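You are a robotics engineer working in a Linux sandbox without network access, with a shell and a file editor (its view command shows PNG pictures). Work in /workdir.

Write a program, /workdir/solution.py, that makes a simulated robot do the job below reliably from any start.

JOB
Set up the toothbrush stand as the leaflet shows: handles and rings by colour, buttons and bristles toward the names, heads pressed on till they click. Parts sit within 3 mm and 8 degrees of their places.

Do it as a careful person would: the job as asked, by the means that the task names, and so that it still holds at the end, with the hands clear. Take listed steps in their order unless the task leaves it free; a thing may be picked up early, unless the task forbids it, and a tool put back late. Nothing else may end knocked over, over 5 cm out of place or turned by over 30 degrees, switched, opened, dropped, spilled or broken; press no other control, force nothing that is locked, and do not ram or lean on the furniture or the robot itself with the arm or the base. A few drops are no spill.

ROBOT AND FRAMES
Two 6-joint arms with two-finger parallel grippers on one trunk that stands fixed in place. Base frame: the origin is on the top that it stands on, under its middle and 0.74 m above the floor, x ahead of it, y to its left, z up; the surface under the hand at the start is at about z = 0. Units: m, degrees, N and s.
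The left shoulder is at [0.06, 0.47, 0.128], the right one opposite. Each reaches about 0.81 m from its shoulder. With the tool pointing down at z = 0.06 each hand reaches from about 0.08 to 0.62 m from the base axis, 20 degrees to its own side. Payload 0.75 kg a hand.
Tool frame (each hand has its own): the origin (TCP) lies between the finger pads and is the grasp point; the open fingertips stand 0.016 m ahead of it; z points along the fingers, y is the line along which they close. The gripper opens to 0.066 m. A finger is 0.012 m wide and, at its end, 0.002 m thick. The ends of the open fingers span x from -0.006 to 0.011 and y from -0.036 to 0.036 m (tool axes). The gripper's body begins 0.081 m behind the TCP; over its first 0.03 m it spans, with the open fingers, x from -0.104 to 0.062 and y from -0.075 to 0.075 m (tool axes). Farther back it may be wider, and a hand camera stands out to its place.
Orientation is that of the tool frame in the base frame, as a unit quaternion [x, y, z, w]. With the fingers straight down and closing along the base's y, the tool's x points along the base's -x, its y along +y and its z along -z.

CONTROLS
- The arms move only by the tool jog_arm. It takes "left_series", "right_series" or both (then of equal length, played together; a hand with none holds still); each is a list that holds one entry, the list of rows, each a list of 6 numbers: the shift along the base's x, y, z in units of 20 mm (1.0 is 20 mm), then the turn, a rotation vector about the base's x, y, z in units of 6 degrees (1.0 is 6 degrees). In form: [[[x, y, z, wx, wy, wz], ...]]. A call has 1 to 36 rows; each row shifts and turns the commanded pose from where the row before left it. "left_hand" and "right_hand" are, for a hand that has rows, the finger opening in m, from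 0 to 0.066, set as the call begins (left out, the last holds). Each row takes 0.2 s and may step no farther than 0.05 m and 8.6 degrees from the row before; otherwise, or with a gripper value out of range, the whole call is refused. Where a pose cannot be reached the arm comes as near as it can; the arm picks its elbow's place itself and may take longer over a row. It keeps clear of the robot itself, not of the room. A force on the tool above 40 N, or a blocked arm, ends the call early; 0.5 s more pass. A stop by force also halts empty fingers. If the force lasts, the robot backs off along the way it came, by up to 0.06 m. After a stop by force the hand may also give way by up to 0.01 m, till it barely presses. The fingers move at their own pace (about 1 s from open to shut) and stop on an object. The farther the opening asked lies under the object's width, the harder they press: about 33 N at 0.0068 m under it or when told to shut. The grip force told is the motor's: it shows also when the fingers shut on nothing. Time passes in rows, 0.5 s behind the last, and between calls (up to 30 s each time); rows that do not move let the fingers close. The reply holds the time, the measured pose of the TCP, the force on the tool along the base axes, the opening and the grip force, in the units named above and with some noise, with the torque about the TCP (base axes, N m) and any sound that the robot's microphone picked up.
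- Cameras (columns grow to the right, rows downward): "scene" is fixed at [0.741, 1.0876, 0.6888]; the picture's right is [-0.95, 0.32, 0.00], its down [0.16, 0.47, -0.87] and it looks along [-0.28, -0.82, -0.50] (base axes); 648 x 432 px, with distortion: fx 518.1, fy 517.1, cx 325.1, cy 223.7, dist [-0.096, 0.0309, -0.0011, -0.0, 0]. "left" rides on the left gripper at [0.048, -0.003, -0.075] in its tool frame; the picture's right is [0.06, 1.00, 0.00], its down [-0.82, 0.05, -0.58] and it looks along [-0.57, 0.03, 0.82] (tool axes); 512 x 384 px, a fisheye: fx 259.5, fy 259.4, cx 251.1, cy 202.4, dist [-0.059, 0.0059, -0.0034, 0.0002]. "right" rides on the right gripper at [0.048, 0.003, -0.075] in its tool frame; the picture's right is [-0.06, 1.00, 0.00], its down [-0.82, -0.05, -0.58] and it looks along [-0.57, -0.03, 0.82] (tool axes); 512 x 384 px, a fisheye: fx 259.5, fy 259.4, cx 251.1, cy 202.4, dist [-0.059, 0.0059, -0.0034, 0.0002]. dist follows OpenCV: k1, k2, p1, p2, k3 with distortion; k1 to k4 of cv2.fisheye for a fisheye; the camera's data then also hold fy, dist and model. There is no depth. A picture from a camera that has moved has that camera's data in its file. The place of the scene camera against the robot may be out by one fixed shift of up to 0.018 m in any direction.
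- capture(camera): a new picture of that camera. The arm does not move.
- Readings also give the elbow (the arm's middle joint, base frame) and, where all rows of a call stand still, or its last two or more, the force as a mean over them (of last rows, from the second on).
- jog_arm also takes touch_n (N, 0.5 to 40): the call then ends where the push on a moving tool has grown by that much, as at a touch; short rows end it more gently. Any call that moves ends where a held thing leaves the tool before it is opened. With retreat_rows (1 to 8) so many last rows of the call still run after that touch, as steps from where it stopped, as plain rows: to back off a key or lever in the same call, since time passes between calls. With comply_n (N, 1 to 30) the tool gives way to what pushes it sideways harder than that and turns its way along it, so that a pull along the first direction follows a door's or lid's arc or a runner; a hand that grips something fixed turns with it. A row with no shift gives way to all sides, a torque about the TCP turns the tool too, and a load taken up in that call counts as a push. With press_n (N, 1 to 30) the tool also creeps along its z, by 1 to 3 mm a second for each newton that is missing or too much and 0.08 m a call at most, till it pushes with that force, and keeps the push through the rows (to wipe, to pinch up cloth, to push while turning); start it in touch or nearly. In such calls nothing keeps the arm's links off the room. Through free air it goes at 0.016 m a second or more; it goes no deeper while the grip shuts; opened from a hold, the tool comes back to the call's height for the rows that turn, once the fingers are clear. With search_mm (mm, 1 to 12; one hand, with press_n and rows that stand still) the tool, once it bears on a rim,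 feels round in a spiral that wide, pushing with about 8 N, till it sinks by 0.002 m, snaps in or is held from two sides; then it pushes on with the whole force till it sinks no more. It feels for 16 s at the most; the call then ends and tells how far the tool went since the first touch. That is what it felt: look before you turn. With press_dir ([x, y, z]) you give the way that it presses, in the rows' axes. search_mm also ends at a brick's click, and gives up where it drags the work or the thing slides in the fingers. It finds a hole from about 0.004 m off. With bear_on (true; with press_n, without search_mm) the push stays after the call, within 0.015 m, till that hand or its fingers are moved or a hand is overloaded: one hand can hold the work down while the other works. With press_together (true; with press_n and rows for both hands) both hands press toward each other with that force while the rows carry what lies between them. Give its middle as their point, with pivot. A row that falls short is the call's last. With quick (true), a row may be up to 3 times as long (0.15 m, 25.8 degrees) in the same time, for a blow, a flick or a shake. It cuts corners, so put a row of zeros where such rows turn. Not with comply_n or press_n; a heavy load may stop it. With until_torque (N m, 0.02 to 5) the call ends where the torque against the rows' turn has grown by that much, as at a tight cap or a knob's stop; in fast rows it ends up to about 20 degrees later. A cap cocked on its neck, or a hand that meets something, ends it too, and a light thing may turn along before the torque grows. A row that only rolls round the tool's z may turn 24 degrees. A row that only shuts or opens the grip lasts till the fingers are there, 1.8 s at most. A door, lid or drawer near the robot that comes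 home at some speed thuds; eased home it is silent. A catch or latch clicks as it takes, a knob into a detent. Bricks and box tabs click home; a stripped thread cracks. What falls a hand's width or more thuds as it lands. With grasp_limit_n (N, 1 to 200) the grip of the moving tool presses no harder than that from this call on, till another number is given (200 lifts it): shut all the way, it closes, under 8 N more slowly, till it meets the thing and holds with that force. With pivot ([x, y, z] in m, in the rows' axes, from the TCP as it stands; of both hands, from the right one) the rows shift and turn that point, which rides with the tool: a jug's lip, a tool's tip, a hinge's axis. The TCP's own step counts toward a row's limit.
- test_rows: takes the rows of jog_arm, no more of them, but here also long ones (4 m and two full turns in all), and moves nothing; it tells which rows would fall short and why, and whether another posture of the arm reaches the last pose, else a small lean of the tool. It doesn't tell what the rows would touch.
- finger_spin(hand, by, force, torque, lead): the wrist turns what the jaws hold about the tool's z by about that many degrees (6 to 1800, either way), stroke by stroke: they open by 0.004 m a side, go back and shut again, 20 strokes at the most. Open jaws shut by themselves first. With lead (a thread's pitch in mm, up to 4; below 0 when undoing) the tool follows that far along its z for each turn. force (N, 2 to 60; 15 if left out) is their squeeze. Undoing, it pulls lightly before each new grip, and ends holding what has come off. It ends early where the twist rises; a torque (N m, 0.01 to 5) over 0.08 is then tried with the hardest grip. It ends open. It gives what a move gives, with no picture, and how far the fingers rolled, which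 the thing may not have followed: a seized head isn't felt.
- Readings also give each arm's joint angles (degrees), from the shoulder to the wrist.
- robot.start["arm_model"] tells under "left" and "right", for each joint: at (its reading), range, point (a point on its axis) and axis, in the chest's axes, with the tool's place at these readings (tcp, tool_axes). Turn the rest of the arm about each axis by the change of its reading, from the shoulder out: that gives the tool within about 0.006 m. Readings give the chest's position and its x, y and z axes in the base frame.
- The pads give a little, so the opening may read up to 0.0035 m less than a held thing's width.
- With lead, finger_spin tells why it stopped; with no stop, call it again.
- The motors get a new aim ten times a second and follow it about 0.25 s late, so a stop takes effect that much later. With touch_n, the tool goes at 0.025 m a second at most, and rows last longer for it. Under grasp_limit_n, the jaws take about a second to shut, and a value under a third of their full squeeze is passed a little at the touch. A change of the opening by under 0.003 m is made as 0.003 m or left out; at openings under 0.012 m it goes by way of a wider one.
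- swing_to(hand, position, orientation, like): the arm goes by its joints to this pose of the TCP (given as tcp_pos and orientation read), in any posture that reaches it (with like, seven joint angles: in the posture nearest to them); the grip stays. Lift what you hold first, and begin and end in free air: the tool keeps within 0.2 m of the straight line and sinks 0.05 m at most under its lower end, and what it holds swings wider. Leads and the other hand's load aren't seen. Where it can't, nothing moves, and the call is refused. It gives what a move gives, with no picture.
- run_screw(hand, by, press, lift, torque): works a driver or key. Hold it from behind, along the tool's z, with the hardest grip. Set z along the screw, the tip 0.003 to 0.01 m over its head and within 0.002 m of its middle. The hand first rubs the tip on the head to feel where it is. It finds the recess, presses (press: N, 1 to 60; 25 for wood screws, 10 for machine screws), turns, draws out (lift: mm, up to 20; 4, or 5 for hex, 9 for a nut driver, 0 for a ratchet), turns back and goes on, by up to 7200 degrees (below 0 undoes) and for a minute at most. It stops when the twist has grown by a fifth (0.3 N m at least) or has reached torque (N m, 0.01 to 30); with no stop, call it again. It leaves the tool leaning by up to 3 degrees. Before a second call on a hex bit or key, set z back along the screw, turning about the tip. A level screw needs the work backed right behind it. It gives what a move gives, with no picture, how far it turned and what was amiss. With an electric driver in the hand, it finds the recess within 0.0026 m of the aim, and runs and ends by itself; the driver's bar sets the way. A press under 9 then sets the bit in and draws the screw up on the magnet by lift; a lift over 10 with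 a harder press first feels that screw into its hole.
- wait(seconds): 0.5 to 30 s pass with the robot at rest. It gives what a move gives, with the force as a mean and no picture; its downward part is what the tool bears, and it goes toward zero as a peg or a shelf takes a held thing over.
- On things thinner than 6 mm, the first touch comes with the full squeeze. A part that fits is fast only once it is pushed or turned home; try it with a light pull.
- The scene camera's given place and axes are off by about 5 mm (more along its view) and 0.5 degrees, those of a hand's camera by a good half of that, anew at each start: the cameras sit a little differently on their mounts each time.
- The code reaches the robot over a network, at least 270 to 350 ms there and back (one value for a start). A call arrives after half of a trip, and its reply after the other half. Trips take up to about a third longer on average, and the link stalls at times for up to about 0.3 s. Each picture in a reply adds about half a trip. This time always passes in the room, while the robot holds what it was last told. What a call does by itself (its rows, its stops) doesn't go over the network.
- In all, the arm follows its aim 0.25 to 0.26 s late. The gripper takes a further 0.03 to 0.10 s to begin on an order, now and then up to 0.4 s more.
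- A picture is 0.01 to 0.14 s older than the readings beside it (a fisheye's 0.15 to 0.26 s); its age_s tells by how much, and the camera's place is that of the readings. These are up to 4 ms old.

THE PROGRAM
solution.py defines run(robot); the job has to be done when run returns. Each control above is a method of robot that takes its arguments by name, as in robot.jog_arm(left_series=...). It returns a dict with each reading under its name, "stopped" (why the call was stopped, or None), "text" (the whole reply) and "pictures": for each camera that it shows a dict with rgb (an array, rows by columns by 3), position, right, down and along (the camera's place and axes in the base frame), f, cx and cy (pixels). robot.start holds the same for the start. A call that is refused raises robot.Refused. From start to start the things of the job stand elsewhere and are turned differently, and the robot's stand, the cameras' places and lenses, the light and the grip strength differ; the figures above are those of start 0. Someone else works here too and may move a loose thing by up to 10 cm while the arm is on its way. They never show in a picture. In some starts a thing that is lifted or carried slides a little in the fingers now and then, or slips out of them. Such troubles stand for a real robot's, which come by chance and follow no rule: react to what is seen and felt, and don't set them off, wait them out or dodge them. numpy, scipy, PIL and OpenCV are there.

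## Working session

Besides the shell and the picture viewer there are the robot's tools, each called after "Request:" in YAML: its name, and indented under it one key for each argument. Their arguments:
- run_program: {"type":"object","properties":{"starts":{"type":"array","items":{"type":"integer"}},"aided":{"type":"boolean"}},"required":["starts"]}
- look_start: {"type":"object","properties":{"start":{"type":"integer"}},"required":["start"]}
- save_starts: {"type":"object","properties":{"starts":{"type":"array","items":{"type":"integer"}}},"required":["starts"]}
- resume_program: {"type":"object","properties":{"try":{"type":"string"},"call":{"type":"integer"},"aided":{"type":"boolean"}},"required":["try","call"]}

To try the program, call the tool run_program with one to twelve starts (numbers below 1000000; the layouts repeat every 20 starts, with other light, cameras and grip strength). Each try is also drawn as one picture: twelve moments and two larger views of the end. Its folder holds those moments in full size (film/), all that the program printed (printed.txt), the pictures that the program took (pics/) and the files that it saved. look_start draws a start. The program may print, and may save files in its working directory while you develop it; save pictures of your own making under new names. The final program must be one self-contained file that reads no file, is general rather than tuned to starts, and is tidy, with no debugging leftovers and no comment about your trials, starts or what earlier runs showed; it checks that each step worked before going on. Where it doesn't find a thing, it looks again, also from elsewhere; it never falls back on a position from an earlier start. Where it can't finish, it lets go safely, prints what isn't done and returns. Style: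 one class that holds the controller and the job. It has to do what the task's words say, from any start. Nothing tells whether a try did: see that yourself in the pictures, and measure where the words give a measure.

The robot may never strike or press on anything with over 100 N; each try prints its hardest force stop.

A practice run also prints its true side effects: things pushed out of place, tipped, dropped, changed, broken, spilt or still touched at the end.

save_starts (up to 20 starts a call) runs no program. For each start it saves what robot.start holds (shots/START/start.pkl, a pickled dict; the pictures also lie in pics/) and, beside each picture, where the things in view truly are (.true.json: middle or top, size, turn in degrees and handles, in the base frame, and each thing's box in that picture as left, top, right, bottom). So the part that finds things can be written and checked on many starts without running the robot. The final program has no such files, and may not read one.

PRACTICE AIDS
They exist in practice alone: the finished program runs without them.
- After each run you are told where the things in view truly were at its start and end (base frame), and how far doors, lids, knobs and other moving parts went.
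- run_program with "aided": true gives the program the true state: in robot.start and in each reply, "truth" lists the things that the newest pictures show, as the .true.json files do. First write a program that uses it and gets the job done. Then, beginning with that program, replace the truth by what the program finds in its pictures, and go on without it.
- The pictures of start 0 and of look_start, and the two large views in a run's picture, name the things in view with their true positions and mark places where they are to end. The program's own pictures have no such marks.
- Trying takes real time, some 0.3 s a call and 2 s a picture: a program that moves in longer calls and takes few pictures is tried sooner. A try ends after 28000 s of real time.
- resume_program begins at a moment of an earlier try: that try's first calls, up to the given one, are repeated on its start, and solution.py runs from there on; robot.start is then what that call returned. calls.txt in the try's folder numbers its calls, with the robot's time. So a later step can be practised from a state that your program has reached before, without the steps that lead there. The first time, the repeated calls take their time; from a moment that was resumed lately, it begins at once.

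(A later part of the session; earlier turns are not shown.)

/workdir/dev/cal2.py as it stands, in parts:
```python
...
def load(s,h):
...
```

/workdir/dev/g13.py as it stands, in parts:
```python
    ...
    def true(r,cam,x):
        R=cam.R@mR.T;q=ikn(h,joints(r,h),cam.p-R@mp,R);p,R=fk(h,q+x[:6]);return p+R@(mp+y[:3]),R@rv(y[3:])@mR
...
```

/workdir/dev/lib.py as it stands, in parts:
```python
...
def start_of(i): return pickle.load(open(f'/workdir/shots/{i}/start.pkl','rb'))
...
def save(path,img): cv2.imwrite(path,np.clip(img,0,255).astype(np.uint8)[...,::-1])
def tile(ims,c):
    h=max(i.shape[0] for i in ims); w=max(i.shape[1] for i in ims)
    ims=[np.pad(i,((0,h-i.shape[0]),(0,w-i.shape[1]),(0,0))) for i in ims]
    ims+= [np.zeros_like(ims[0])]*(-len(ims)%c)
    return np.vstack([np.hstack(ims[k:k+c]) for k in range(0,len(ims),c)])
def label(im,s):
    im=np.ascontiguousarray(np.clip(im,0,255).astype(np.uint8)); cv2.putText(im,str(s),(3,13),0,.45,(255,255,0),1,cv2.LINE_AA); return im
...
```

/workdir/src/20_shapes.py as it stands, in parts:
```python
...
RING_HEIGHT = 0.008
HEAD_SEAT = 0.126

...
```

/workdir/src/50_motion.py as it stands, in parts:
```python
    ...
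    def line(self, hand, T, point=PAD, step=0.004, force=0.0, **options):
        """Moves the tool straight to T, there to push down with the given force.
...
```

```bash
cd /workdir && grep -v "see stand" runs/013_start8/trace.txt | cut -c1-200
```

```text
fingers True [ 0.0031  0.002  -0.004   0.0015 -0.0034 -0.0042]
right [ 0.2636  0.2779 -0.0338 -1.8404  0.6106  0.0944] [ 0.0031  0.002  -0.0038  0.0019 -0.0047 -0.004 ]
chosen head (90, 0, np.float64(0.04228150463850354))
   see head right 70 0.91 [ 0.7 -0.3 -1.4  0.1 -0.1  0.7] 5
   see head right 72 0.82 [-2.4 -2.4 -1.5 -0.4  0.5  0.1] 7
   see head right 68 0.72 [-1.  -0.1  0.  -0.1  0.2  0.1] 4
   see head right 62 0.78 [-0.6 -0.8 -0.2 -0.4  0.2 -2. ] 13
   see head right 74 0.74 [ 0.   0.3 -0.1  0.   0.1 -0.5] 4
21 down miss [-0.6 -1.5  0.7 -1.   1.5 -0.2] F [2.3, -1.6, 2.4] w 0.0358 0.1
24 settled miss [ 0.4 -0.   0.7 -0.7  1.1 -0.1] F [1.9, 0.4, -1.1] w 0.0358 0.1
   see head right 84 0.88 [ 0.2  0.2 -0.1 -0.  -0.  -0.4] 4
26 shut miss [ 0.2 -0.2  0.9 -0.7  1.2 -0. ] F [-0.1, -0.8, -0.7] w 0.0099 30.9
27 lift miss [ 0.8  0.7  0.3  0.1  0.2 -0.1] F [-0.1, -0.5, -2.6] w 0.0099 31.1
   see head right 57 0.84 [ 0.  -1.1  0.2 -0.8  0.4 -0.9] 8
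[([0.239, -0.332, 0.081], -92.0, 1, [0.041, 0.122])] [ 0.2419 -0.3326  0.0413]
   see head right 57 0.83 [-0.2 -0.1 -0.1 -0.  -0.1 -0.4] 6
   see yellow handle right 23 0.92 [ 0.   0.2 -0.   0.3 -0.6  0. ] False
       [([0.138, -0.058, 0.226], -100.0, 1, [0.186, 0.267])] [ 0.1406 -0.0586  0.1843] [ 0.1804 -0.0763  0.158 ] [([0.18, -0.077, 0.084], -105.0, 0, [0.01, 0.158])]
   see head right 54 0.78 [-0.1 -0.2  0.1 -0.  -0.1 -0.5] 8
   see yellow handle right 49 0.89 [-0.4 -0.6 -0.   0.1 -0.3  0. ] 4
       [([0.217, -0.087, 0.229], -100.0, 0, [0.189, 0.269])] [ 0.22   -0.0878  0.1875] [ 0.1794 -0.0769  0.158 ] [([0.18, -0.077, 0.084], -105.0, 0, [0.01, 0.158])]
   see head right 56 0.81 [ 0.1 -0.1  0.2  0.   0.  -0.2] 4
   see yellow handle right 85 0.82 [ 0.1 -0.8  0.  -0.2  0.1  0. ] 5
       [([0.186, -0.048, 0.229], -100.0, 0, [0.189, 0.269])] [ 0.1886 -0.0481  0.1869] [ 0.1796 -0.0768  0.158 ] [([0.18, -0.077, 0.084], -105.0, 0, [0.01, 0.158])]
   see head right 52 0.75 [-0.  -0.1  0.1 -0.  -0.  -0.3] 5
   see yellow handle right 80 0.79 [-0.2  0.5 -0.   0.1  0.1  0. ] 2
       [([0.168, -0.105, 0.229], -99.0, 1, [0.189, 0.269])] [ 0.1703 -0.105   0.1879] [ 0.1798 -0.0769  0.158 ] [([0.18, -0.077, 0.084], -105.0, 0, [0.01, 0.158])]
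   see head right 59 0.84 [-0.1 -0.1  0.1  0.  -0.  -0.3] 4
   see yellow handle right 73 0.68 [ 0.4 -0.2  0.  -0.  -0.   0. ] 3
       [([0.178, -0.076, 0.209], -99.0, 0, [0.169, 0.249])] [ 0.1805 -0.0762  0.1674] [ 0.1798 -0.0769  0.158 ] [([0.18, -0.077, 0.084], -105.0, 0, [0.01, 0.158])]
TRIAL [3. 0.] 5 before [3.2 0.3 2.4] after [ 3.6 -0.3 -1.7] [1.4, 6.6, 4.1]
   see head right 60 0.86 [-0.  -0.1  0.   0.  -0.  -0.3] 5
   see yellow handle right 76 0.67 [ 0.1 -0.   0.   0.   0.   0. ] 0
       [([0.18, -0.077, 0.198], -99.0, 1, [0.158, 0.238])] [ 0.1834 -0.0773  0.1565] [ 0.1799 -0.0769  0.158 ] [([0.18, -0.077, 0.084], -105.0, 0, [0.01, 0.158])]
TRIAL [-3.  0.] 6 before [-3.  -0.1  2.9] after [-2.6  0.9 -1.4] [-2.9, -7.2, -0.9]
   see head right 54 0.76 [-0.1 -0.1  0.   0.  -0.  -0.2] 5
   see yellow handle right 65 0.6 [ 0.  -0.2 -0.  -0.  -0.  -0. ] False
       [([0.175, -0.077, 0.203], -99.0, 1, [0.162, 0.243])] [ 0.1774 -0.0765  0.1611] [ 0.1799 -0.0769  0.158 ] [([0.18, -0.077, 0.084], -105.0, 0, [0.01, 0.158])]
TRIAL [0. 3.] 9 before [-0.3  3.6  0.7] after [-0.7  3.3 -1.6] [-3.1, -7.2, 0.6]
TRIAL [ 0. -3.] 3 before [ 0.3 -3.2  2.4] after [ 0.2 -2.7 -4.7] [-1.3, -3.7, -0.6]
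   see head right 54 0.76 [-0.  -0.1  0.   0.  -0.  -0.2] 3
   see yellow handle right 62 0.54 [ 0.1 -0.5  0.  -0.  -0.  -0. ] False
       [([0.177, -0.079, 0.195], -98.0, 1, [0.155, 0.235])] [ 0.18   -0.0796  0.1534] [ 0.1799 -0.077   0.158 ] [([0.18, -0.078, 0.084], -106.0, 1, [0.01, 0.158])]
   see head right 56 0.79 [-0.1 -0.1  0.  -0.  -0.  -0.1] 4
   see yellow handle right 60 0.55 [ 0.2  0.1 -0.   0.  -0.   0. ] False
       [([0.177, -0.078, 0.207], -98.0, 1, [0.167, 0.247])] [ 0.1802 -0.0793  0.1656] [ 0.18  -0.077  0.158] [([0.18, -0.077, 0.084], -106.0, 0, [0.01, 0.158])]
TRIAL [2. 0.] 9 before [ 2.8 -0.5  0.6] after [ 2.3  1.3 -1.3] [2.0, 8.4, 5.0]
   see head right 59 0.83 [-0.  -0.1 -0.   0.  -0.  -0.2] 4
   see yellow handle right 74 0.67 [ 0.1  0.1 -0.  -0.1 -0.   0. ] 2
       [([0.179, -0.076, 0.198], -98.0, 1, [0.158, 0.238])] [ 0.1822 -0.0758  0.1567] [ 0.18   -0.0769  0.158 ] [([0.18, -0.077, 0.084], -106.0, 0, [0.01, 0.158])]
TRIAL [-2.  0.] 5 before [-2.4  0.1  2.2] after [-1.3  1.  -2.7] [-1.6, -1.6, 0.0]
   see head right 53 0.75 [-0.  -0.1  0.   0.  -0.  -0.1] 3
   see yellow handle right 76 0.67 [-0.   0.2 -0.   0.  -0.   0. ] 2
       [([0.176, -0.076, 0.197], -98.0, 0, [0.157, 0.237])] [ 0.1784 -0.0761  0.1553] [ 0.1799 -0.0769  0.158 ] [([0.179, -0.077, 0.084], -106.0, 0, [0.01, 0.158])]
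   see head right 57 0.78 [-0.  -0.1  0.1  0.  -0.  -0.1] 3
   see yellow handle right 74 0.68 [ 0.   0.1 -0.  -0.  -0.   0. ] 2
       [([0.176, -0.078, 0.202], -98.0, 0, [0.162, 0.242])] [ 0.1784 -0.0775  0.1604] [ 0.1799 -0.0769  0.158 ] [([0.18, -0.077, 0.084], -106.0, 0, [0.01, 0.158])]
TRIAL [0. 2.] 2 before [0.  1.7 2.5] after [ 0.6  2.7 -1.3] [-1.0, -1.4, 2.9]
TRIAL [ 0. -2.] 6 before [ 0.3 -1.9  1.1] after [ 0.7 -2.  -5.1] [-1.8, -3.8, -2.1]
   see head right 49 0.67 [-0.  -0.   0.   0.  -0.  -0.1] 5
   see yellow handle right 71 0.62 [ 0.1 -0.4 -0.  -0.  -0.   0. ] 7
       [([0.178, -0.078, 0.194], -98.0, 1, [0.154, 0.235])] [ 0.1805 -0.0786  0.153 ] [ 0.1799 -0.0769  0.158 ] [([0.18, -0.078, 0.084], -106.0, 1, [0.01, 0.158])]
   see head right 56 0.77 [-0.  -0.   0.1  0.  -0.  -0.2] 4
   see yellow handle right 77 0.7 [ 0.3  0.  -0.   0.  -0.1  0. ] 3
       [([0.178, -0.077, 0.206], -98.0, 1, [0.166, 0.246])] [ 0.1814 -0.0773  0.1653] [ 0.1799 -0.0769  0.158 ] [([0.18, -0.077, 0.084], -106.0, 0, [0.01, 0.158])]
TRIAL [1.3 0. ] 9 before [1.  0.5 1.6] after [ 1.4  1.5 -2. ] [2.6, 8.3, 3.4]
   see head right 54 0.74 [-0.  -0.   0.   0.  -0.  -0.1] 4
   see yellow handle right 74 0.65 [ 0.2  0.1 -0.   0.   0.   0. ] 2
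       [([0.178, -0.075, 0.197], -97.0, 1, [0.157, 0.237])] [ 0.1811 -0.0755  0.156 ] [ 0.1799 -0.0769  0.158 ] [([0.18, -0.077, 0.084], -106.0, 0, [0.01, 0.158])]
   see head right 56 0.76 [-0.  -0.1  0.   0.  -0.  -0.1] 2
   see yellow handle right 86 0.78 [ 0.1 -0.   0.  -0.   0.   0. ] 0
       [([0.178, -0.076, 0.204], -98.0, 1, [0.164, 0.244])] [ 0.181  -0.0761  0.1627] [ 0.1799 -0.0769  0.158 ] [([0.18, -0.077, 0.084], -106.0, 0, [0.01, 0.158])]
TRIAL [-1.3  0. ] 9 before [-0.7  0.6  3.3] after [-1.9 -0.3 -1.6] [-1.3, -4.0, -1.5]
   see head right 59 0.8 [-0.  -0.   0.   0.  -0.  -0.1] 2
   see yellow handle right 72 0.66 [-0.1  0.1 -0.   0.  -0.   0. ] 1
       [([0.175, -0.078, 0.204], -97.0, 0, [0.164, 0.244])] [ 0.1771 -0.0787  0.1629] [ 0.1799 -0.0769  0.158 ] [([0.18, -0.077, 0.084], -106.0, 0, [0.01, 0.158])]
TRIAL [0.  1.3] 6 before [-0.3  1.3  3. ] after [-0.8  1.7 -3.8] [-1.9, -6.1, -2.6]
   see head right 55 0.74 [-0.  -0.   0.   0.  -0.  -0.1] 3
   see yellow handle right 71 0.63 [ 0.2  0.4  0.  -0.   0.   0. ] 3
       [([0.177, -0.075, 0.195], -97.0, 1, [0.155, 0.235])] [ 0.1789 -0.0754  0.1541] [ 0.18   -0.0769  0.158 ] [([0.179, -0.076, 0.084], -106.0, 0, [0.01, 0.158])]
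   see head right 60 0.81 [-0.  -0.   0.  -0.  -0.  -0.1] 2
   see yellow handle right 71 0.65 [ 0.1 -0.1 -0.  -0.  -0.   0. ] 3
       [([0.177, -0.074, 0.206], -97.0, 1, [0.166, 0.246])] [ 0.1792 -0.0747  0.165 ] [ 0.18   -0.0769  0.158 ] [([0.18, -0.077, 0.084], -106.0, 0, [0.01, 0.158])]
TRIAL [ 0.  -1.3] 9 before [ 0.5 -0.8  3.3] after [ 0.3 -2.5 -4.2] [-0.9, -4.6, -0.4]
   see head right 52 0.7 [-0.  -0.   0.   0.  -0.  -0.1] 4
   see yellow handle right 64 0.56 [-0.  -0.4 -0.   0.  -0.   0. ] False
       [([0.178, -0.078, 0.195], -97.0, 2, [0.154, 0.235])] [ 0.1802 -0.0793  0.1537] [ 0.18   -0.0769  0.158 ] [([0.18, -0.078, 0.084], -106.0, 1, [0.01, 0.158])]
   see head right 55 0.74 [-0.  -0.   0.  -0.  -0.  -0.1] 4
   see yellow handle right 68 0.62 [ 0.   0.1 -0.1  0.  -0.   0. ] 6
       [([0.178, -0.078, 0.206], -97.0, 1, [0.166, 0.246])] [ 0.1803 -0.0792  0.1654] [ 0.1799 -0.0769  0.158 ] [([0.18, -0.077, 0.084], -106.0, 0, [0.01, 0.158])]
TRIAL [0.7 0. ] 9 before [ 0.9 -0.3  3.5] after [ 1.1 -0.3 -3.4] [3.7, 8.6, 4.2]
   see head right 55 0.74 [-0.  -0.   0.   0.  -0.  -0.1] 3
   see yellow handle right 78 0.69 [ 0.2 -0.1  0.  -0.   0.   0. ] 3
       [([0.178, -0.077, 0.195], -97.0, 1, [0.155, 0.235])] [ 0.1809 -0.0771  0.1545] [ 0.18   -0.0769  0.158 ] [([0.18, -0.077, 0.084], -106.0, 0, [0.01, 0.158])]
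   see head right 54 0.73 [-0.  -0.   0.1 -0.  -0.  -0.1] 3
   see yellow handle right 75 0.69 [-0.  0. -0. -0.  0. -0.] 2
       [([0.178, -0.079, 0.202], -97.0, 1, [0.161, 0.242])] [ 0.1807 -0.0785  0.1609] [ 0.18   -0.0769  0.1579] [([0.18, -0.077, 0.084], -106.0, 0, [0.01, 0.158])]
TRIAL [-0.7  0. ] 4 before [-0.7 -0.2  3. ] after [-0.3  0.5 -2.7] [-1.1, -3.5, 0.1]
   see head right 52 0.7 [-0. -0.  0. -0. -0. -0.] 3
   see yellow handle right 83 0.73 [-0.1  0.1 -0.  -0.   0.  -0. ] 1
       [([0.177, -0.076, 0.196], -96.0, 0, [0.156, 0.236])] [ 0.1795 -0.0766  0.1552] [ 0.18   -0.0769  0.1579] [([0.18, -0.077, 0.084], -106.0, 0, [0.01, 0.158])]
   see head right 60 0.81 [-0.  -0.   0.   0.  -0.  -0.1] 2
   see yellow handle right 73 0.68 [ 0.1 -0.  -0.   0.   0.   0. ] 2
       [([0.177, -0.078, 0.203], -97.0, 1, [0.163, 0.244])] [ 0.1796 -0.0776  0.1629] [ 0.18   -0.0769  0.1579] [([0.18, -0.077, 0.084], -106.0, 0, [0.01, 0.158])]
TRIAL [0.  0.7] 9 before [0.1 1.4 2.7] after [-0.1 -0.2 -6.2] [-2.8, -6.5, -3.2]
   see head right 59 0.8 [-0.   0.   0.   0.  -0.  -0.1] 1
   see yellow handle right 77 0.67 [-0.  -0.1 -0.   0.  -0.  -0. ] 3
       [([0.177, -0.076, 0.193], -97.0, 1, [0.153, 0.233])] [ 0.1799 -0.0771  0.152 ] [ 0.18   -0.0769  0.1579] [([0.18, -0.077, 0.084], -106.0, 0, [0.01, 0.158])]
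   see head right 63 0.85 [-0.  -0.   0.1 -0.  -0.  -0. ] 1
   see yellow handle right 78 0.7 [-0.  -0.3 -0.   0.  -0.   0. ] 3
       [([0.178, -0.076, 0.204], -96.0, 1, [0.164, 0.244])] [ 0.1805 -0.0763  0.1632] [ 0.18   -0.0769  0.1579] [([0.18, -0.077, 0.084], -106.0, 0, [0.01, 0.158])]
TRIAL [ 0.  -0.7] 9 before [ 0.5 -1.   2.6] after [-0.6  0.5 -2.5] [3.1, 9.8, 3.1]
   see head right 55 0.74 [-0.   0.   0.  -0.  -0.  -0.1] 2
   see yellow handle right 75 0.66 [ 0.  -0.1 -0.  -0.   0.   0. ] 1
       [([0.177, -0.076, 0.196], -97.0, 0, [0.156, 0.236])] [ 0.1795 -0.0764  0.1554] [ 0.18   -0.0769  0.1579] [([0.18, -0.077, 0.084], -106.0, 0, [0.01, 0.158])]
   see head right 56 0.76 [-0. -0.  0.  0. -0. -0.] 2
   see yellow handle right 72 0.66 [ 0.1 -0.3  0.  -0.  -0.   0. ] 4
       [([0.177, -0.077, 0.202], -97.0, 1, [0.162, 0.242])] [ 0.1792 -0.0768  0.1617] [ 0.18   -0.0769  0.1579] [([0.18, -0.077, 0.084], -106.0, 0, [0.01, 0.158])]
TRIAL [0. 0.] 9 before [-0.   0.6  1.6] after [-0.5 -1.  -3.8] [-2.0, -5.2, -3.1]
   see head right 64 0.86 [-0.  -0.   0.1 -0.  -0.  -0. ] 2
   see yellow handle right 80 0.7 [ 0.  -0.3  0.  -0.   0.  -0. ] 3
       [([0.177, -0.077, 0.195], -96.0, 1, [0.155, 0.235])] [ 0.1795 -0.0779  0.1544] [ 0.18   -0.0769  0.1579] [([0.18, -0.077, 0.084], -106.0, 0, [0.01, 0.158])]
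deeper -0.008 [-0.2  0.9 -6.1] [-1.7, -4.5, -0.7]
deeper -0.012 [ 0.1  1.4 -8.1] [2.4, 5.4, 8.3]
deeper -0.016 [ -0.1   1.4 -12.8] [2.0, 7.0, 7.7]
deeper -0.019 [ -0.1   0.5 -13.7] [-2.2, -5.7, 2.2]
deeper -0.022 [  0.5   2.6 -14.3] [0.5, 4.2, 11.3]
   see head right 52 0.7 [-0. -0.  0.  0. -0. -0.] 5
   see yellow handle right 77 0.66 [ 0.2  1.4  0.1 -0.1  0.  -0. ] 25
       [([0.178, -0.074, 0.184], -96.0, 0, [0.144, 0.224])] [ 0.1804 -0.0747  0.1438] [ 0.18   -0.0769  0.1579] [([0.18, -0.075, 0.084], -106.0, 1, [0.01, 0.158])]
press 4 [ -0.    0.4 -14.6] [-1.7, -4.6, 9.3] 0.0099
   see head right 54 0.72 [-0.  -0.   0.  -0.  -0.  -0.1] 5
   see yellow handle right 78 0.66 [ 0.1  0.3 -0.   0.  -0.   0. ] 3
       [([0.178, -0.076, 0.184], -96.0, 1, [0.144, 0.224])] [ 0.1798 -0.0763  0.1432] [ 0.18   -0.0769  0.1579] [([0.18, -0.076, 0.084], -106.0, 0, [0.01, 0.158])]
press 8 [ -0.    0.8 -14.9] [-0.4, -1.6, 11.9] 0.0099
   see head right 59 0.79 [-0. -0. -0.  0.  0. -0.] 3
   see yellow handle right 74 0.63 [0.1 0.4 0.  0.  0.  0. ] 4
       [([0.178, -0.075, 0.183], -96.0, 1, [0.143, 0.223])] [ 0.1797 -0.0761  0.1429] [ 0.1801 -0.0769  0.1579] [([0.18, -0.076, 0.084], -106.0, 0, [0.01, 0.158])]
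press 12 [  0.1   0.2 -16. ] [-1.3, -4.0, 12.6] 0.0099
   see head right 58 0.77 [-0.  -0.   0.  -0.  -0.  -0.1] 3
   see yellow handle right 76 0.64 [ 0.3  0.3  0.   0.  -0.   0. ] 4
       [([0.178, -0.075, 0.183], -96.0, 1, [0.142, 0.223])] [ 0.18   -0.0764  0.142 ] [ 0.1801 -0.0769  0.1579] [([0.18, -0.076, 0.084], -106.0, 0, [0.01, 0.158])]
press 16 [ -0.3   0.3 -15.7] [1.6, 4.4, 16.3] 0.0099
   see head right 60 0.8 [-0. -0.  0. -0. -0. -0.] 3
   see yellow handle right 73 0.62 [ 0.1  0.4 -0.   0.   0.   0. ] 5
       [([0.178, -0.076, 0.182], -96.0, 1, [0.142, 0.223])] [ 0.1799 -0.0765  0.142 ] [ 0.1801 -0.0769  0.1579] [([0.18, -0.076, 0.084], -106.0, 0, [0.01, 0.158])]
   TEXT 231 ['heard: snap']
press 20 [ -0.3   0.1 -19. ] [-0.4, 0.9, 15.8] 0.0099
   see head right 54 0.72 [-0. -0.  0. -0. -0. -0.] 2
   see yellow handle right 75 0.64 [ 0.2  0.3 -0.   0.  -0.   0. ] 6
       [([0.178, -0.076, 0.179], -96.0, 1, [0.139, 0.219])] [ 0.1798 -0.0766  0.1389] [ 0.1801 -0.0769  0.1579] [([0.18, -0.076, 0.084], -106.0, 0, [0.01, 0.158])]
233 eased   F [3.7, 7.3, 3.7] w 0.0099 31.0
   see head right 62 0.83 [-0. -0.  0. -0. -0.  0.] 1
   see yellow handle right 74 0.63 [0.2 0.4 0.  0.  0.  0. ] 4
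       [([0.178, -0.075, 0.179], -96.0, 1, [0.139, 0.219])] [ 0.18   -0.0762  0.1391] [ 0.1801 -0.0769  0.1579] [([0.18, -0.076, 0.084], -106.0, 0, [0.01, 0.158])]
235 pulled   F [2.2, 7.7, 0.8] w 0.0099 30.4
   see head right 60 0.8 [-0. -0.  0. -0. -0. -0.] 2
   see yellow handle right 61 0.52 [-0.2 -0.2  0.   0.   0.  -0. ] False
       [([0.178, -0.076, 0.186], -96.0, 0, [0.146, 0.226])] [ 0.18   -0.0764  0.1454] [ 0.1801 -0.0769  0.1579] [([0.18, -0.076, 0.091], -106.0, 0, [0.016, 0.165])]
237 back   F [-1.8, -5.5, -3.9] w 0.0099 30.7
238 opened   F [-1.7, -4.3, -0.9] w 0.0358 0.0
239 up   F [-2.4, -8.0, -5.3] w 0.0358 0.1
[([0.178, -0.076, 0.179], -96.0, 1, [0.139, 0.219])] [ 0.1796 -0.0766  0.136 ]
chosen head (np.int64(270), 45, np.float64(0.012036586446732911))
   see head right 81 0.84 [ 0.2 -1.2 -0.4 -0.6 -0.4 -1.1] 6
   see head right 83 0.88 [ 0.8  1.7 -0.2  1.   0.4 -0.4] 19
   see head right 113 0.82 [-0.3  0.7 -1.1  0.4 -0.  -0.2] 10
   see head right 130 0.79 [1.  0.5 0.5 0.2 0.2 0.5] 8
250 down miss [-0.3 -0.7  0.  -0.3 -0.6  0.7] F [-0.8, -1.1, 2.7] w 0.0358 0.0
252 settled miss [-0.1 -0.2 -0.  -0.2 -0.7  0.6] F [0.7, -1.4, -0.7] w 0.0358 0.1
   see head right 108 0.64 [ 0.3 -0.3 -0.   0.1 -0.1  0.1] 10
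254 shut miss [-1.2  0.   0.8 -0.2 -0.3  0.5] F [-1.8, -2.5, 0.7] w 0.0076 30.8
255 lift miss [ 0.4  0.7  0.4 -0.3 -0.1  0.2] F [-1.1, 1.4, -5.1] w 0.0076 30.9
   see head right 92 0.69 [2.4 0.5 0.4 0.9 0.  0.1] 20
[([0.182, -0.333, 0.082], -92.0, 1, [0.041, 0.122])] [ 0.1841 -0.3319  0.0417]
   see head right 77 0.95 [ 0.7  0.   0.2  0.  -1.1 -0. ] 11
       [([0.154, -0.006, 0.229], -103.0, 0, [0.189, 0.269])] [ 0.1568 -0.006   0.1882] [ 0.1909 -0.0223  0.158 ] [([0.191, -0.023, 0.084], -92.0, 0, [0.01, 0.158])]
   see head right 47 0.94 [ 0.1 -0.   0.1  0.  -0.2 -0. ] 2
   see pink handle right 50 0.93 [-0.3 -0.3 -0.1  0.3 -0.1  0. ] 5
       [([0.224, -0.029, 0.226], -102.0, 1, [0.186, 0.266])] [ 0.2263 -0.0314  0.186 ] [ 0.1904 -0.0233  0.158 ] [([0.191, -0.023, 0.084], -92.0, 0, [0.01, 0.158])]
   see head right 105 0.92 [ 0.4 -0.1  0.1 -0.2 -0.8  0.1] 8
   see pink handle right 33 0.69 [ 0.2 -0.3 -0.2  0.   0.2  0. ] False
       [([0.196, 0.009, 0.228], -103.0, 0, [0.188, 0.268])] [0.1985 0.0079 0.1875] [ 0.1904 -0.0233  0.158 ] [([0.191, -0.023, 0.084], -92.0, 0, [0.01, 0.158])]
   see pink handle right 46 0.7 [ 0.8  0.8 -0.1  0.2  0.2 -0. ] 4
       [([0.178, -0.076, 0.179], -96.0, 1, [0.139, 0.219])] [ 0.1831 -0.0536  0.1881] [ 0.1912 -0.0233  0.158 ] [([0.191, -0.023, 0.084], -92.0, 0, [0.01, 0.158])]
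   see head right 47 0.96 [ 0.  -0.   0.1 -0.  -0.1  0.1] 1
   see pink handle right 34 0.74 [ 0.  -0.2 -0.1 -0.  -0.  -0. ] False
       [([0.189, -0.023, 0.206], -103.0, 1, [0.166, 0.246])] [ 0.1912 -0.0239  0.1658] [ 0.191  -0.0232  0.158 ] [([0.191, -0.023, 0.084], -92.0, 0, [0.01, 0.158])]
TRIAL [3. 0.] 3 before [3.2 0.1 2.6] after [ 2.4 -0.7 -3.1] [-4.3, -7.0, -0.3]
   see head right 42 0.95 [ 0.  -0.   0.  -0.  -0.1  0. ] 1
   see pink handle right 40 0.93 [ 0.2 -0.5 -0.  -0.   0.  -0. ] False
       [([0.191, -0.022, 0.195], -102.0, 1, [0.155, 0.235])] [ 0.1935 -0.0238  0.1547] [ 0.1909 -0.0232  0.158 ] [([0.192, -0.023, 0.084], -92.0, 1, [0.01, 0.158])]
   see head right 44 0.94 [ 0.  -0.   0.  -0.  -0.1  0. ] 1
   see pink handle right 37 0.86 [-0.  -0.2 -0.  -0.  -0.  -0. ] False
       [([0.191, -0.022, 0.202], -102.0, 1, [0.162, 0.242])] [ 0.1932 -0.0235  0.162 ] [ 0.1909 -0.0232  0.158 ] [([0.191, -0.023, 0.084], -92.0, 0, [0.01, 0.158])]
TRIAL [-3.  0.] 7 before [-3.2  0.2  1.2] after [-4.7 -1.1  0.6] [-2.4, -3.3, 5.9]
   see head right 46 0.96 [ 0.  -0.   0.  -0.  -0.1  0.1] 2
   see pink handle right 30 0.77 [-0.2 -0.2 -0.  -0.  -0.1 -0. ] False
       [([0.185, -0.024, 0.202], -102.0, 1, [0.162, 0.242])] [ 0.1861 -0.0248  0.1622] [ 0.1909 -0.0232  0.158 ] [([0.191, -0.023, 0.084], -92.0, 0, [0.01, 0.158])]
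TRIAL [0. 3.] 5 before [0.2 2.9 1.2] after [-1.3  3.6  0.3] [-3.7, -6.6, 3.9]
TRIAL [ 0. -3.] 3 before [ 0.  -2.8  2.7] after [-1.1 -2.7  0.2] [-5.1, -7.5, 2.8]
   see head right 29 0.91 [ 0.  -0.1  0.  -0.  -0.1  0.1] False
   see pink handle right 31 0.72 [-0.2 -0.3 -0.  -0.  -0.  -0. ] False
       [([0.188, -0.025, 0.202], -102.0, 0, [0.161, 0.242])] [ 0.1896 -0.0267  0.1616] [ 0.1909 -0.0232  0.158 ] [([0.191, -0.023, 0.084], -92.0, 0, [0.01, 0.158])]
TRIAL [2. 0.] 2 before [2.2 0.3 2.5] after [ 2.4  0.5 -4.8] [-3.3, -4.5, 1.1]
   see head right 41 0.93 [ 0.  -0.   0.1 -0.  -0.1  0.1] 1
   see pink handle right 38 0.88 [ 0.3  0.2 -0.1 -0.1 -0.   0. ] False
       [([0.192, -0.021, 0.193], -102.0, 1, [0.153, 0.233])] [ 0.1935 -0.0225  0.153 ] [ 0.1909 -0.0232  0.158 ] [([0.192, -0.022, 0.084], -92.0, 1, [0.01, 0.158])]
   see head right 45 0.94 [ 0.  -0.   0.1 -0.  -0.1  0.1] 2
   see pink handle right 35 0.81 [ 0.  -0.2 -0.  -0.  -0.1 -0. ] False
       [([0.192, -0.02, 0.205], -102.0, 1, [0.165, 0.245])] [ 0.1939 -0.0217  0.1648] [ 0.1908 -0.0232  0.158 ] [([0.191, -0.022, 0.084], -92.0, 0, [0.01, 0.158])]
TRIAL [-2.  0.] 4 before [-2.2 -0.1  2.3] after [-2.6  0.6  0.6] [-1.7, -3.7, 4.1]
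   see head right 48 0.96 [ 0.  -0.   0.1  0.  -0.1  0.1] 1
   see pink handle right 33 0.79 [ 0.  -0.  -0.1 -0.  -0.   0. ] False
       [([0.187, -0.022, 0.203], -104.0, 2, [0.162, 0.243])] [ 0.1881 -0.0228  0.1628] [ 0.1908 -0.0232  0.158 ] [([0.191, -0.022, 0.084], -92.0, 0, [0.01, 0.158])]
TRIAL [0. 2.] 4 before [0.2 1.7 2.8] after [ 0.2  1.3 -3.7] [-2.7, -5.1, -0.1]
   see head right 45 0.96 [ 0.  -0.   0.  -0.  -0.1  0.1] 1
   see pink handle right 37 0.84 [-0.1  0.3 -0.1 -0.1 -0.1  0. ] False
       [([0.189, -0.021, 0.194], -104.0, 1, [0.154, 0.234])] [ 0.1911 -0.0217  0.154 ] [ 0.1908 -0.0232  0.158 ] [([0.191, -0.022, 0.084], -92.0, 0, [0.01, 0.158])]
   see head right 49 0.96 [ 0.  -0.   0.   0.  -0.1  0.1] 1
   see pink handle right 32 0.76 [ 0.  -0.1 -0.1  0.  -0.  -0. ] False
       [([0.189, -0.02, 0.204], -103.0, 1, [0.163, 0.244])] [ 0.191  -0.0214  0.1637] [ 0.1908 -0.0232  0.158 ] [([0.191, -0.022, 0.084], -92.0, 0, [0.01, 0.158])]
TRIAL [ 0. -2.] 9 before [ 0.  -2.2  1.9] after [ 0.3 -1.5 -3.9] [-2.8, -4.4, 0.3]
   see head right 40 0.95 [ 0.  -0.   0.   0.  -0.   0.1] False
   see pink handle right 39 0.98 [-0.3 -0.5  0.   0.1 -0.  -0. ] False
       [([0.19, -0.023, 0.194], -102.0, 2, [0.153, 0.234])] [ 0.1912 -0.0246  0.1539] [ 0.1908 -0.0232  0.158 ] [([0.191, -0.023, 0.084], -92.0, 0, [0.01, 0.158])]
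   see head right 41 0.89 [ 0.  -0.   0.   0.  -0.   0.1] 2
   see pink handle right 34 0.79 [ 0.  -0.1 -0.   0.   0.  -0. ] False
       [([0.19, -0.022, 0.204], -102.0, 2, [0.163, 0.244])] [ 0.1912 -0.0238  0.1639] [ 0.1908 -0.0232  0.158 ] [([0.191, -0.022, 0.084], -92.0, 0, [0.01, 0.158])]
TRIAL [1.3 0. ] 3 before [ 1.3 -0.   2.4] after [ 1.6  0.3 -2.6] [1.2, 1.8, 1.0]
   see head right 40 0.89 [ 0.  -0.   0.   0.  -0.   0.1] False
   see pink handle right 37 0.88 [ 0.1 -0.1 -0.1 -0.  -0.  -0. ] False
       [([0.191, -0.021, 0.195], -103.0, 1, [0.155, 0.235])] [ 0.1924 -0.0227  0.1551] [ 0.1908 -0.0232  0.158 ] [([0.191, -0.022, 0.084], -92.0, 0, [0.01, 0.158])]
   see head right 46 0.96 [ 0.  -0.   0.   0.  -0.1  0.1] 3
   see pink handle right 34 0.76 [-0.  -0.2 -0.   0.  -0.  -0. ] False
       [([0.19, -0.021, 0.203], -104.0, 1, [0.163, 0.243])] [ 0.1925 -0.0226  0.1634] [ 0.1908 -0.0232  0.158 ] [([0.191, -0.022, 0.084], -92.0, 0, [0.01, 0.158])]
TRIAL [-1.3  0. ] 2 before [-1.5  0.1  2. ] after [-2.2  0.8  0.7] [-1.2, -3.4, 4.7]
   see head right 46 0.92 [ 0.  -0.   0.   0.  -0.   0.2] 4
   see pink handle right 31 0.76 [-0.  -0.1 -0.1  0.  -0.  -0. ] False
       [([0.187, -0.022, 0.204], -104.0, 2, [0.164, 0.245])] [ 0.1887 -0.0223  0.1645] [ 0.1908 -0.0232  0.158 ] [([0.191, -0.022, 0.084], -92.0, 0, [0.01, 0.158])]
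TRIAL [0.  1.3] 2 before [-0.1  1.3  2.1] after [-0.   1.6 -2.5] [-2.9, -3.3, 0.4]
   see head right 42 0.88 [ 0.  -0.   0.  -0.  -0.   0.1] 3
   see pink handle right 33 0.79 [-0.2  0.4 -0.  -0.1 -0.1  0. ] False
       [([0.189, -0.021, 0.195], -104.0, 1, [0.155, 0.235])] [ 0.1908 -0.0217  0.1552] [ 0.1908 -0.0232  0.158 ] [([0.191, -0.022, 0.084], -92.0, 0, [0.01, 0.158])]
   see head right 46 0.9 [ 0.  -0.   0.   0.  -0.   0.1] 4
   see pink handle right 31 0.74 [-0.   0.  -0.1 -0.  -0.1  0. ] False
       [([0.189, -0.021, 0.2], -105.0, 1, [0.16, 0.24])] [ 0.1907 -0.0219  0.1605] [ 0.1908 -0.0232  0.158 ] [([0.191, -0.022, 0.084], -92.0, 0, [0.01, 0.158])]
TRIAL [ 0.  -1.3] 1 before [ 0.1 -1.1  2.3] after [-0.2 -1.2 -4.4] [-3.2, -4.8, -0.9]
   see head right 41 0.93 [ 0.  -0.   0.   0.  -0.   0.1] 3
   see pink handle right 38 0.93 [-0.3 -0.4 -0.   0.1  0.  -0. ] False
       [([0.189, -0.023, 0.193], -103.0, 1, [0.153, 0.234])] [ 0.1908 -0.0244  0.1536] [ 0.1908 -0.0232  0.158 ] [([0.191, -0.023, 0.084], -92.0, 0, [0.01, 0.158])]
   see head right 42 0.88 [ 0.  -0.   0.   0.  -0.   0.1] 3
   see pink handle right 34 0.79 [-0.1 -0.1 -0.   0.  -0.  -0. ] False
       [([0.189, -0.022, 0.203], -104.0, 1, [0.163, 0.244])] [ 0.191  -0.0237  0.1637] [ 0.1908 -0.0232  0.158 ] [([0.191, -0.022, 0.084], -92.0, 0, [0.01, 0.158])]
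TRIAL [0.7 0. ] 9 before [0.8 0.4 0.1] after [ 0.4 -0.2 -4.5] [2.0, 2.6, 2.4]
   see head right 22 0.49 [ 0.  -0.  -0.  -0.  -0.1  0.2] False
   see pink handle right 36 0.95 [-0.2 -0.2 -0.   0.  -0.  -0. ] False
       [([0.19, -0.022, 0.193], -103.0, 1, [0.153, 0.233])] [ 0.1912 -0.0235  0.1532] [ 0.1908 -0.0232  0.158 ] [([0.191, -0.023, 0.084], -92.0, 0, [0.01, 0.158])]
   see head right 25 0.52 [ 0.  -0.  -0.  -0.  -0.   0.1] False
   see pink handle right 32 0.82 [-0.1 -0.3 -0.   0.1  0.  -0. ] False
       [([0.189, -0.022, 0.2], -103.0, 1, [0.16, 0.24])] [ 0.1898 -0.0243  0.1605] [ 0.1908 -0.0232  0.158 ] [([0.191, -0.023, 0.084], -92.0, 0, [0.01, 0.158])]
TRIAL [-0.7  0. ] 9 before [-0.7  1.   1. ] after [-1.1  0.2 -5.6] [3.9, 6.3, 3.1]
   see head right 43 0.96 [ 0.  0.  0. -0. -0. -0.] 2
   see pink handle right 36 0.97 [-0.4 -0.2  0.   0.  -0.1 -0. ] False
       [([0.189, -0.021, 0.192], -104.0, 2, [0.151, 0.232])] [ 0.1896 -0.0229  0.1522] [ 0.1908 -0.0232  0.158 ] [([0.19, -0.022, 0.084], -92.0, 0, [0.01, 0.158])]
   see head right 45 0.96 [ 0.  0.  0. -0. -0.  0.] 2
   see pink handle right 11 0.28 [-0.2 -0.5  0.1  0.1  0.  -0. ] False
       [([0.189, -0.022, 0.2], -104.0, 2, [0.159, 0.24])] [ 0.1896 -0.0238  0.1602] [ 0.1908 -0.0232  0.158 ] [([0.19, -0.023, 0.092], -92.0, 0, [0.018, 0.166])]
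TRIAL [0.  0.7] 9 before [0.9 0.4 0.9] after [ 0.2  0.1 -4.2] [3.8, 5.1, 0.9]
   see head right 44 1.0 [ 0. -0.  0. -0. -0. -0.] 4
   see pink handle right 33 0.87 [-0.3 -0.2  0.1  0.1 -0.1 -0. ] False
       [([0.19, -0.022, 0.193], -104.0, 1, [0.153, 0.233])] [ 0.191  -0.0231  0.1537] [ 0.1908 -0.0232  0.158 ] [([0.191, -0.023, 0.085], -92.0, 0, [0.011, 0.159])]
   see head right 45 0.98 [ 0.  -0.   0.  -0.  -0.   0.1] 2
   see pink handle right 12 0.3 [-0.1 -0.3  0.1  0.1  0.  -0. ] False
       [([0.19, -0.022, 0.202], -104.0, 1, [0.162, 0.243])] [ 0.1912 -0.0234  0.1628] [ 0.1907 -0.0232  0.158 ] [([0.191, -0.023, 0.095], -92.0, 0, [0.02, 0.169])]
TRIAL [ 0.  -0.7] 9 before [ 0.9 -0.7  3.6] after [ 0.5 -0.4 -5.3] [1.7, 2.5, 0.9]
   see head right 44 1.0 [ 0. -0.  0. -0. -0.  0.] 3
   see pink handle right 35 0.92 [-0.1 -0.5  0.   0.1  0.  -0. ] False
       [([0.19, -0.022, 0.192], -105.0, 1, [0.152, 0.232])] [ 0.1912 -0.0235  0.1525] [ 0.1907 -0.0232  0.158 ] [([0.191, -0.023, 0.084], -93.0, 0, [0.01, 0.158])]
   see head right 46 0.94 [ 0.  -0.   0.  -0.  -0.   0.1] 3
   see pink handle right 31 0.74 [ 0.   0.2 -0.  -0.1 -0.1  0. ] False
       [([0.191, -0.02, 0.205], -105.0, 1, [0.165, 0.245])] [ 0.1921 -0.0219  0.1652] [ 0.1907 -0.0232  0.158 ] [([0.192, -0.022, 0.084], -92.0, 0, [0.01, 0.158])]
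TRIAL [0. 0.] 9 before [-0.2 -0.   2.4] after [-0.1  0.2 -5.1] [5.3, 8.0, 4.2]
   see head right 27 0.59 [ 0.  -0.   0.  -0.  -0.1  0.2] False
   see pink handle right 34 0.87 [-0.1 -0.  -0.1 -0.1 -0.   0. ] False
       [([0.189, -0.021, 0.192], -105.0, 1, [0.152, 0.232])] [ 0.1909 -0.0231  0.1527] [ 0.1907 -0.0232  0.158 ] [([0.191, -0.022, 0.084], -92.0, 0, [0.01, 0.158])]
deeper -0.008 [-0.7  0.5 -5.6] [-3.4, -6.7, 2.4]
deeper -0.012 [-1.4  0.9 -7.7] [5.1, 6.3, 6.7]
deeper -0.016 [ -1.4   0.8 -12.6] [0.2, 0.3, 5.6]
deeper -0.019 [ -1.3   1.3 -12.7] [2.2, 1.4, 8.9]
deeper -0.022 [ -1.6   1.8 -13.1] [0.4, -0.8, 9.4]
   see head right 29 0.64 [ 0.  -0.   0.  -0.  -0.1  0.2] False
   see pink handle right 36 0.88 [-0.3  0.6  0.  -0.2 -0.1  0. ] False
       [([0.188, -0.02, 0.184], -106.0, 0, [0.144, 0.224])] [ 0.1892 -0.0215  0.1448] [ 0.1907 -0.0232  0.158 ] [([0.191, -0.021, 0.084], -92.0, 1, [0.01, 0.158])]
press 4 [ -2.4   0.8 -13.4] [4.2, 5.7, 11.2] 0.0076
   see head right 30 0.68 [ 0.  -0.   0.  -0.  -0.1  0.2] False
   see pink handle right 40 0.95 [-0.5  0.2 -0.  -0.1 -0.1  0. ] False
       [([0.186, -0.022, 0.184], -106.0, 1, [0.144, 0.224])] [ 0.1884 -0.0224  0.1444] [ 0.1907 -0.0232  0.158 ] [([0.19, -0.022, 0.084], -92.0, 1, [0.01, 0.158])]
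press 8 [ -1.7   1.1 -14.3] [-0.9, -2.4, 12.7] 0.0076
   see head right 32 0.71 [ 0.  -0.   0.  -0.  -0.1  0.2] False
   see pink handle right 39 0.91 [-0.4  0.5  0.  -0.1 -0.1  0. ] False
       [([0.187, -0.022, 0.183], -106.0, 1, [0.143, 0.223])] [ 0.1892 -0.0219  0.1437] [ 0.1907 -0.0232  0.158 ] [([0.19, -0.022, 0.084], -92.0, 0, [0.01, 0.158])]
press 12 [ -1.3   1.3 -14.9] [-1.8, -4.2, 13.6] 0.0076
   see head right 34 0.76 [ 0.  -0.   0.  -0.  -0.1  0.2] False
   see pink handle right 38 0.88 [-0.3  0.5  0.  -0.2 -0.1  0. ] False
       [([0.188, -0.021, 0.182], -107.0, 1, [0.142, 0.223])] [ 0.1895 -0.0217  0.143 ] [ 0.1907 -0.0232  0.158 ] [([0.191, -0.022, 0.084], -92.0, 0, [0.01, 0.158])]
press 16 [ -1.2   1.4 -15.1] [-0.1, -1.8, 17.9] 0.0076
   see head right 37 0.84 [ 0.  -0.   0.  -0.  -0.   0.1] False
   see pink handle right 41 0.95 [-0.1  0.6 -0.  -0.2 -0.1  0. ] 7
       [([0.188, -0.021, 0.182], -107.0, 1, [0.142, 0.223])] [ 0.1896 -0.0219  0.1428] [ 0.1905 -0.0227  0.158 ] [([0.191, -0.022, 0.084], -92.0, 0, [0.01, 0.158])]
press 20 [ -0.8   0.8 -15.4] [0.9, 0.5, 18.9] 0.0076
   see head right 42 0.91 [ 0.  -0.   0.  -0.  -0.   0.1] 3
   see pink handle right 38 0.88 [-0.2  0.2 -0.  -0.1 -0.   0. ] False
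       [([0.188, -0.021, 0.182], -107.0, 1, [0.142, 0.222])] [ 0.1897 -0.0217  0.1425] [ 0.1905 -0.0227  0.158 ] [([0.191, -0.022, 0.084], -92.0, 0, [0.01, 0.158])]
   TEXT 434 ['heard: snap']
press 24 [ -0.3   0.7 -19.4] [0.9, 0.9, 19.5] 0.0076
   see head right 38 0.9 [ 0.   0.   0.  -0.  -0.  -0.1] False
   see pink handle right 40 0.91 [-0.2  0.2 -0.  -0.  -0.1  0. ] False
       [([0.188, -0.021, 0.178], -107.0, 1, [0.138, 0.218])] [ 0.1902 -0.0218  0.1384] [ 0.1905 -0.0227  0.158 ] [([0.191, -0.022, 0.084], -92.0, 0, [0.01, 0.158])]
436 eased   F [3.6, 4.6, 1.8] w 0.0076 30.7
   see head right 38 0.9 [ 0.   0.   0.  -0.  -0.  -0.1] False
   see pink handle right 37 0.84 [-0.2  0.2  0.  -0.  -0.   0. ] False
       [([0.188, -0.021, 0.178], -107.0, 1, [0.138, 0.218])] [ 0.19   -0.0219  0.1385] [ 0.1905 -0.0227  0.158 ] [([0.191, -0.022, 0.084], -92.0, 0, [0.01, 0.158])]
438 pulled   F [5.2, 8.4, -1.7] w 0.0076 31.6
   see head right 36 0.8 [ 0.   0.   0.  -0.   0.  -0.2] False
   see pink handle right 27 0.6 [-0.1  0.   0.  -0.  -0.   0. ] False
       [([0.188, -0.021, 0.183], -107.0, 1, [0.143, 0.223])] [ 0.1902 -0.0221  0.1439] [ 0.1905 -0.0227  0.158 ] [([0.191, -0.022, 0.089], -93.0, 0, [0.015, 0.163])]
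440 back   F [-1.0, -0.8, 2.3] w 0.0076 30.5
441 opened   F [-2.2, -2.3, 0.6] w 0.0355 0.1
442 up   F [-5.6, -7.6, -4.3] w 0.0355 0.1
[([0.189, -0.022, 0.178], -107.0, 1, [0.138, 0.218])] [ 0.1904 -0.0224  0.1361]
```

```bash
cd /workdir
sed -i 's/^HEAD_SEAT = 0.126/HEAD_SEAT = 0.1285/' src/20_shapes.py
python3 - <<'E'
import json
for c in('scene','left','right'):
    for t in json.load(open(f'/workdir/shots/19/pics/000_{c}.true.json'))['things']:
        if 'clamp' in t['name']: print(c,t)
E
cat > /tmp/a.py <<'E'
exec(open('/workdir/dev/lib.py').read())
ims=[label(start_of(i)['pictures']['scene']['rgb'][40:400,100:560],i) for i in range(20)]
save('/tmp/m.png',tile(ims[:12],4)); save('/tmp/m2.png',tile(ims[12:],4))
E
python3 /tmp/a.py
```

```text
scene {'name': 'blue clamp collar', 'centre': [0.38, 0.95, 0.012], 'size': [0.056, 0.056, 0.024], 'yaw': 90.0, 'tilt': 0, 'foot_top_z': [0.0, 0.024], 'box': [469, 83, 484, 95]}
left {'name': 'blue clamp collar', 'centre': [0.38, 0.95, 0.012], 'size': [0.056, 0.056, 0.024], 'yaw': 90.0, 'tilt': 0, 'foot_top_z': [0.0, 0.024], 'box': [385, 154, 421, 193]}
right {'name': 'blue clamp collar', 'centre': [0.38, 0.95, 0.012], 'size': [0.056, 0.056, 0.024], 'yaw': 90.0, 'tilt': 0, 'foot_top_z': [0.0, 0.024]}
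```

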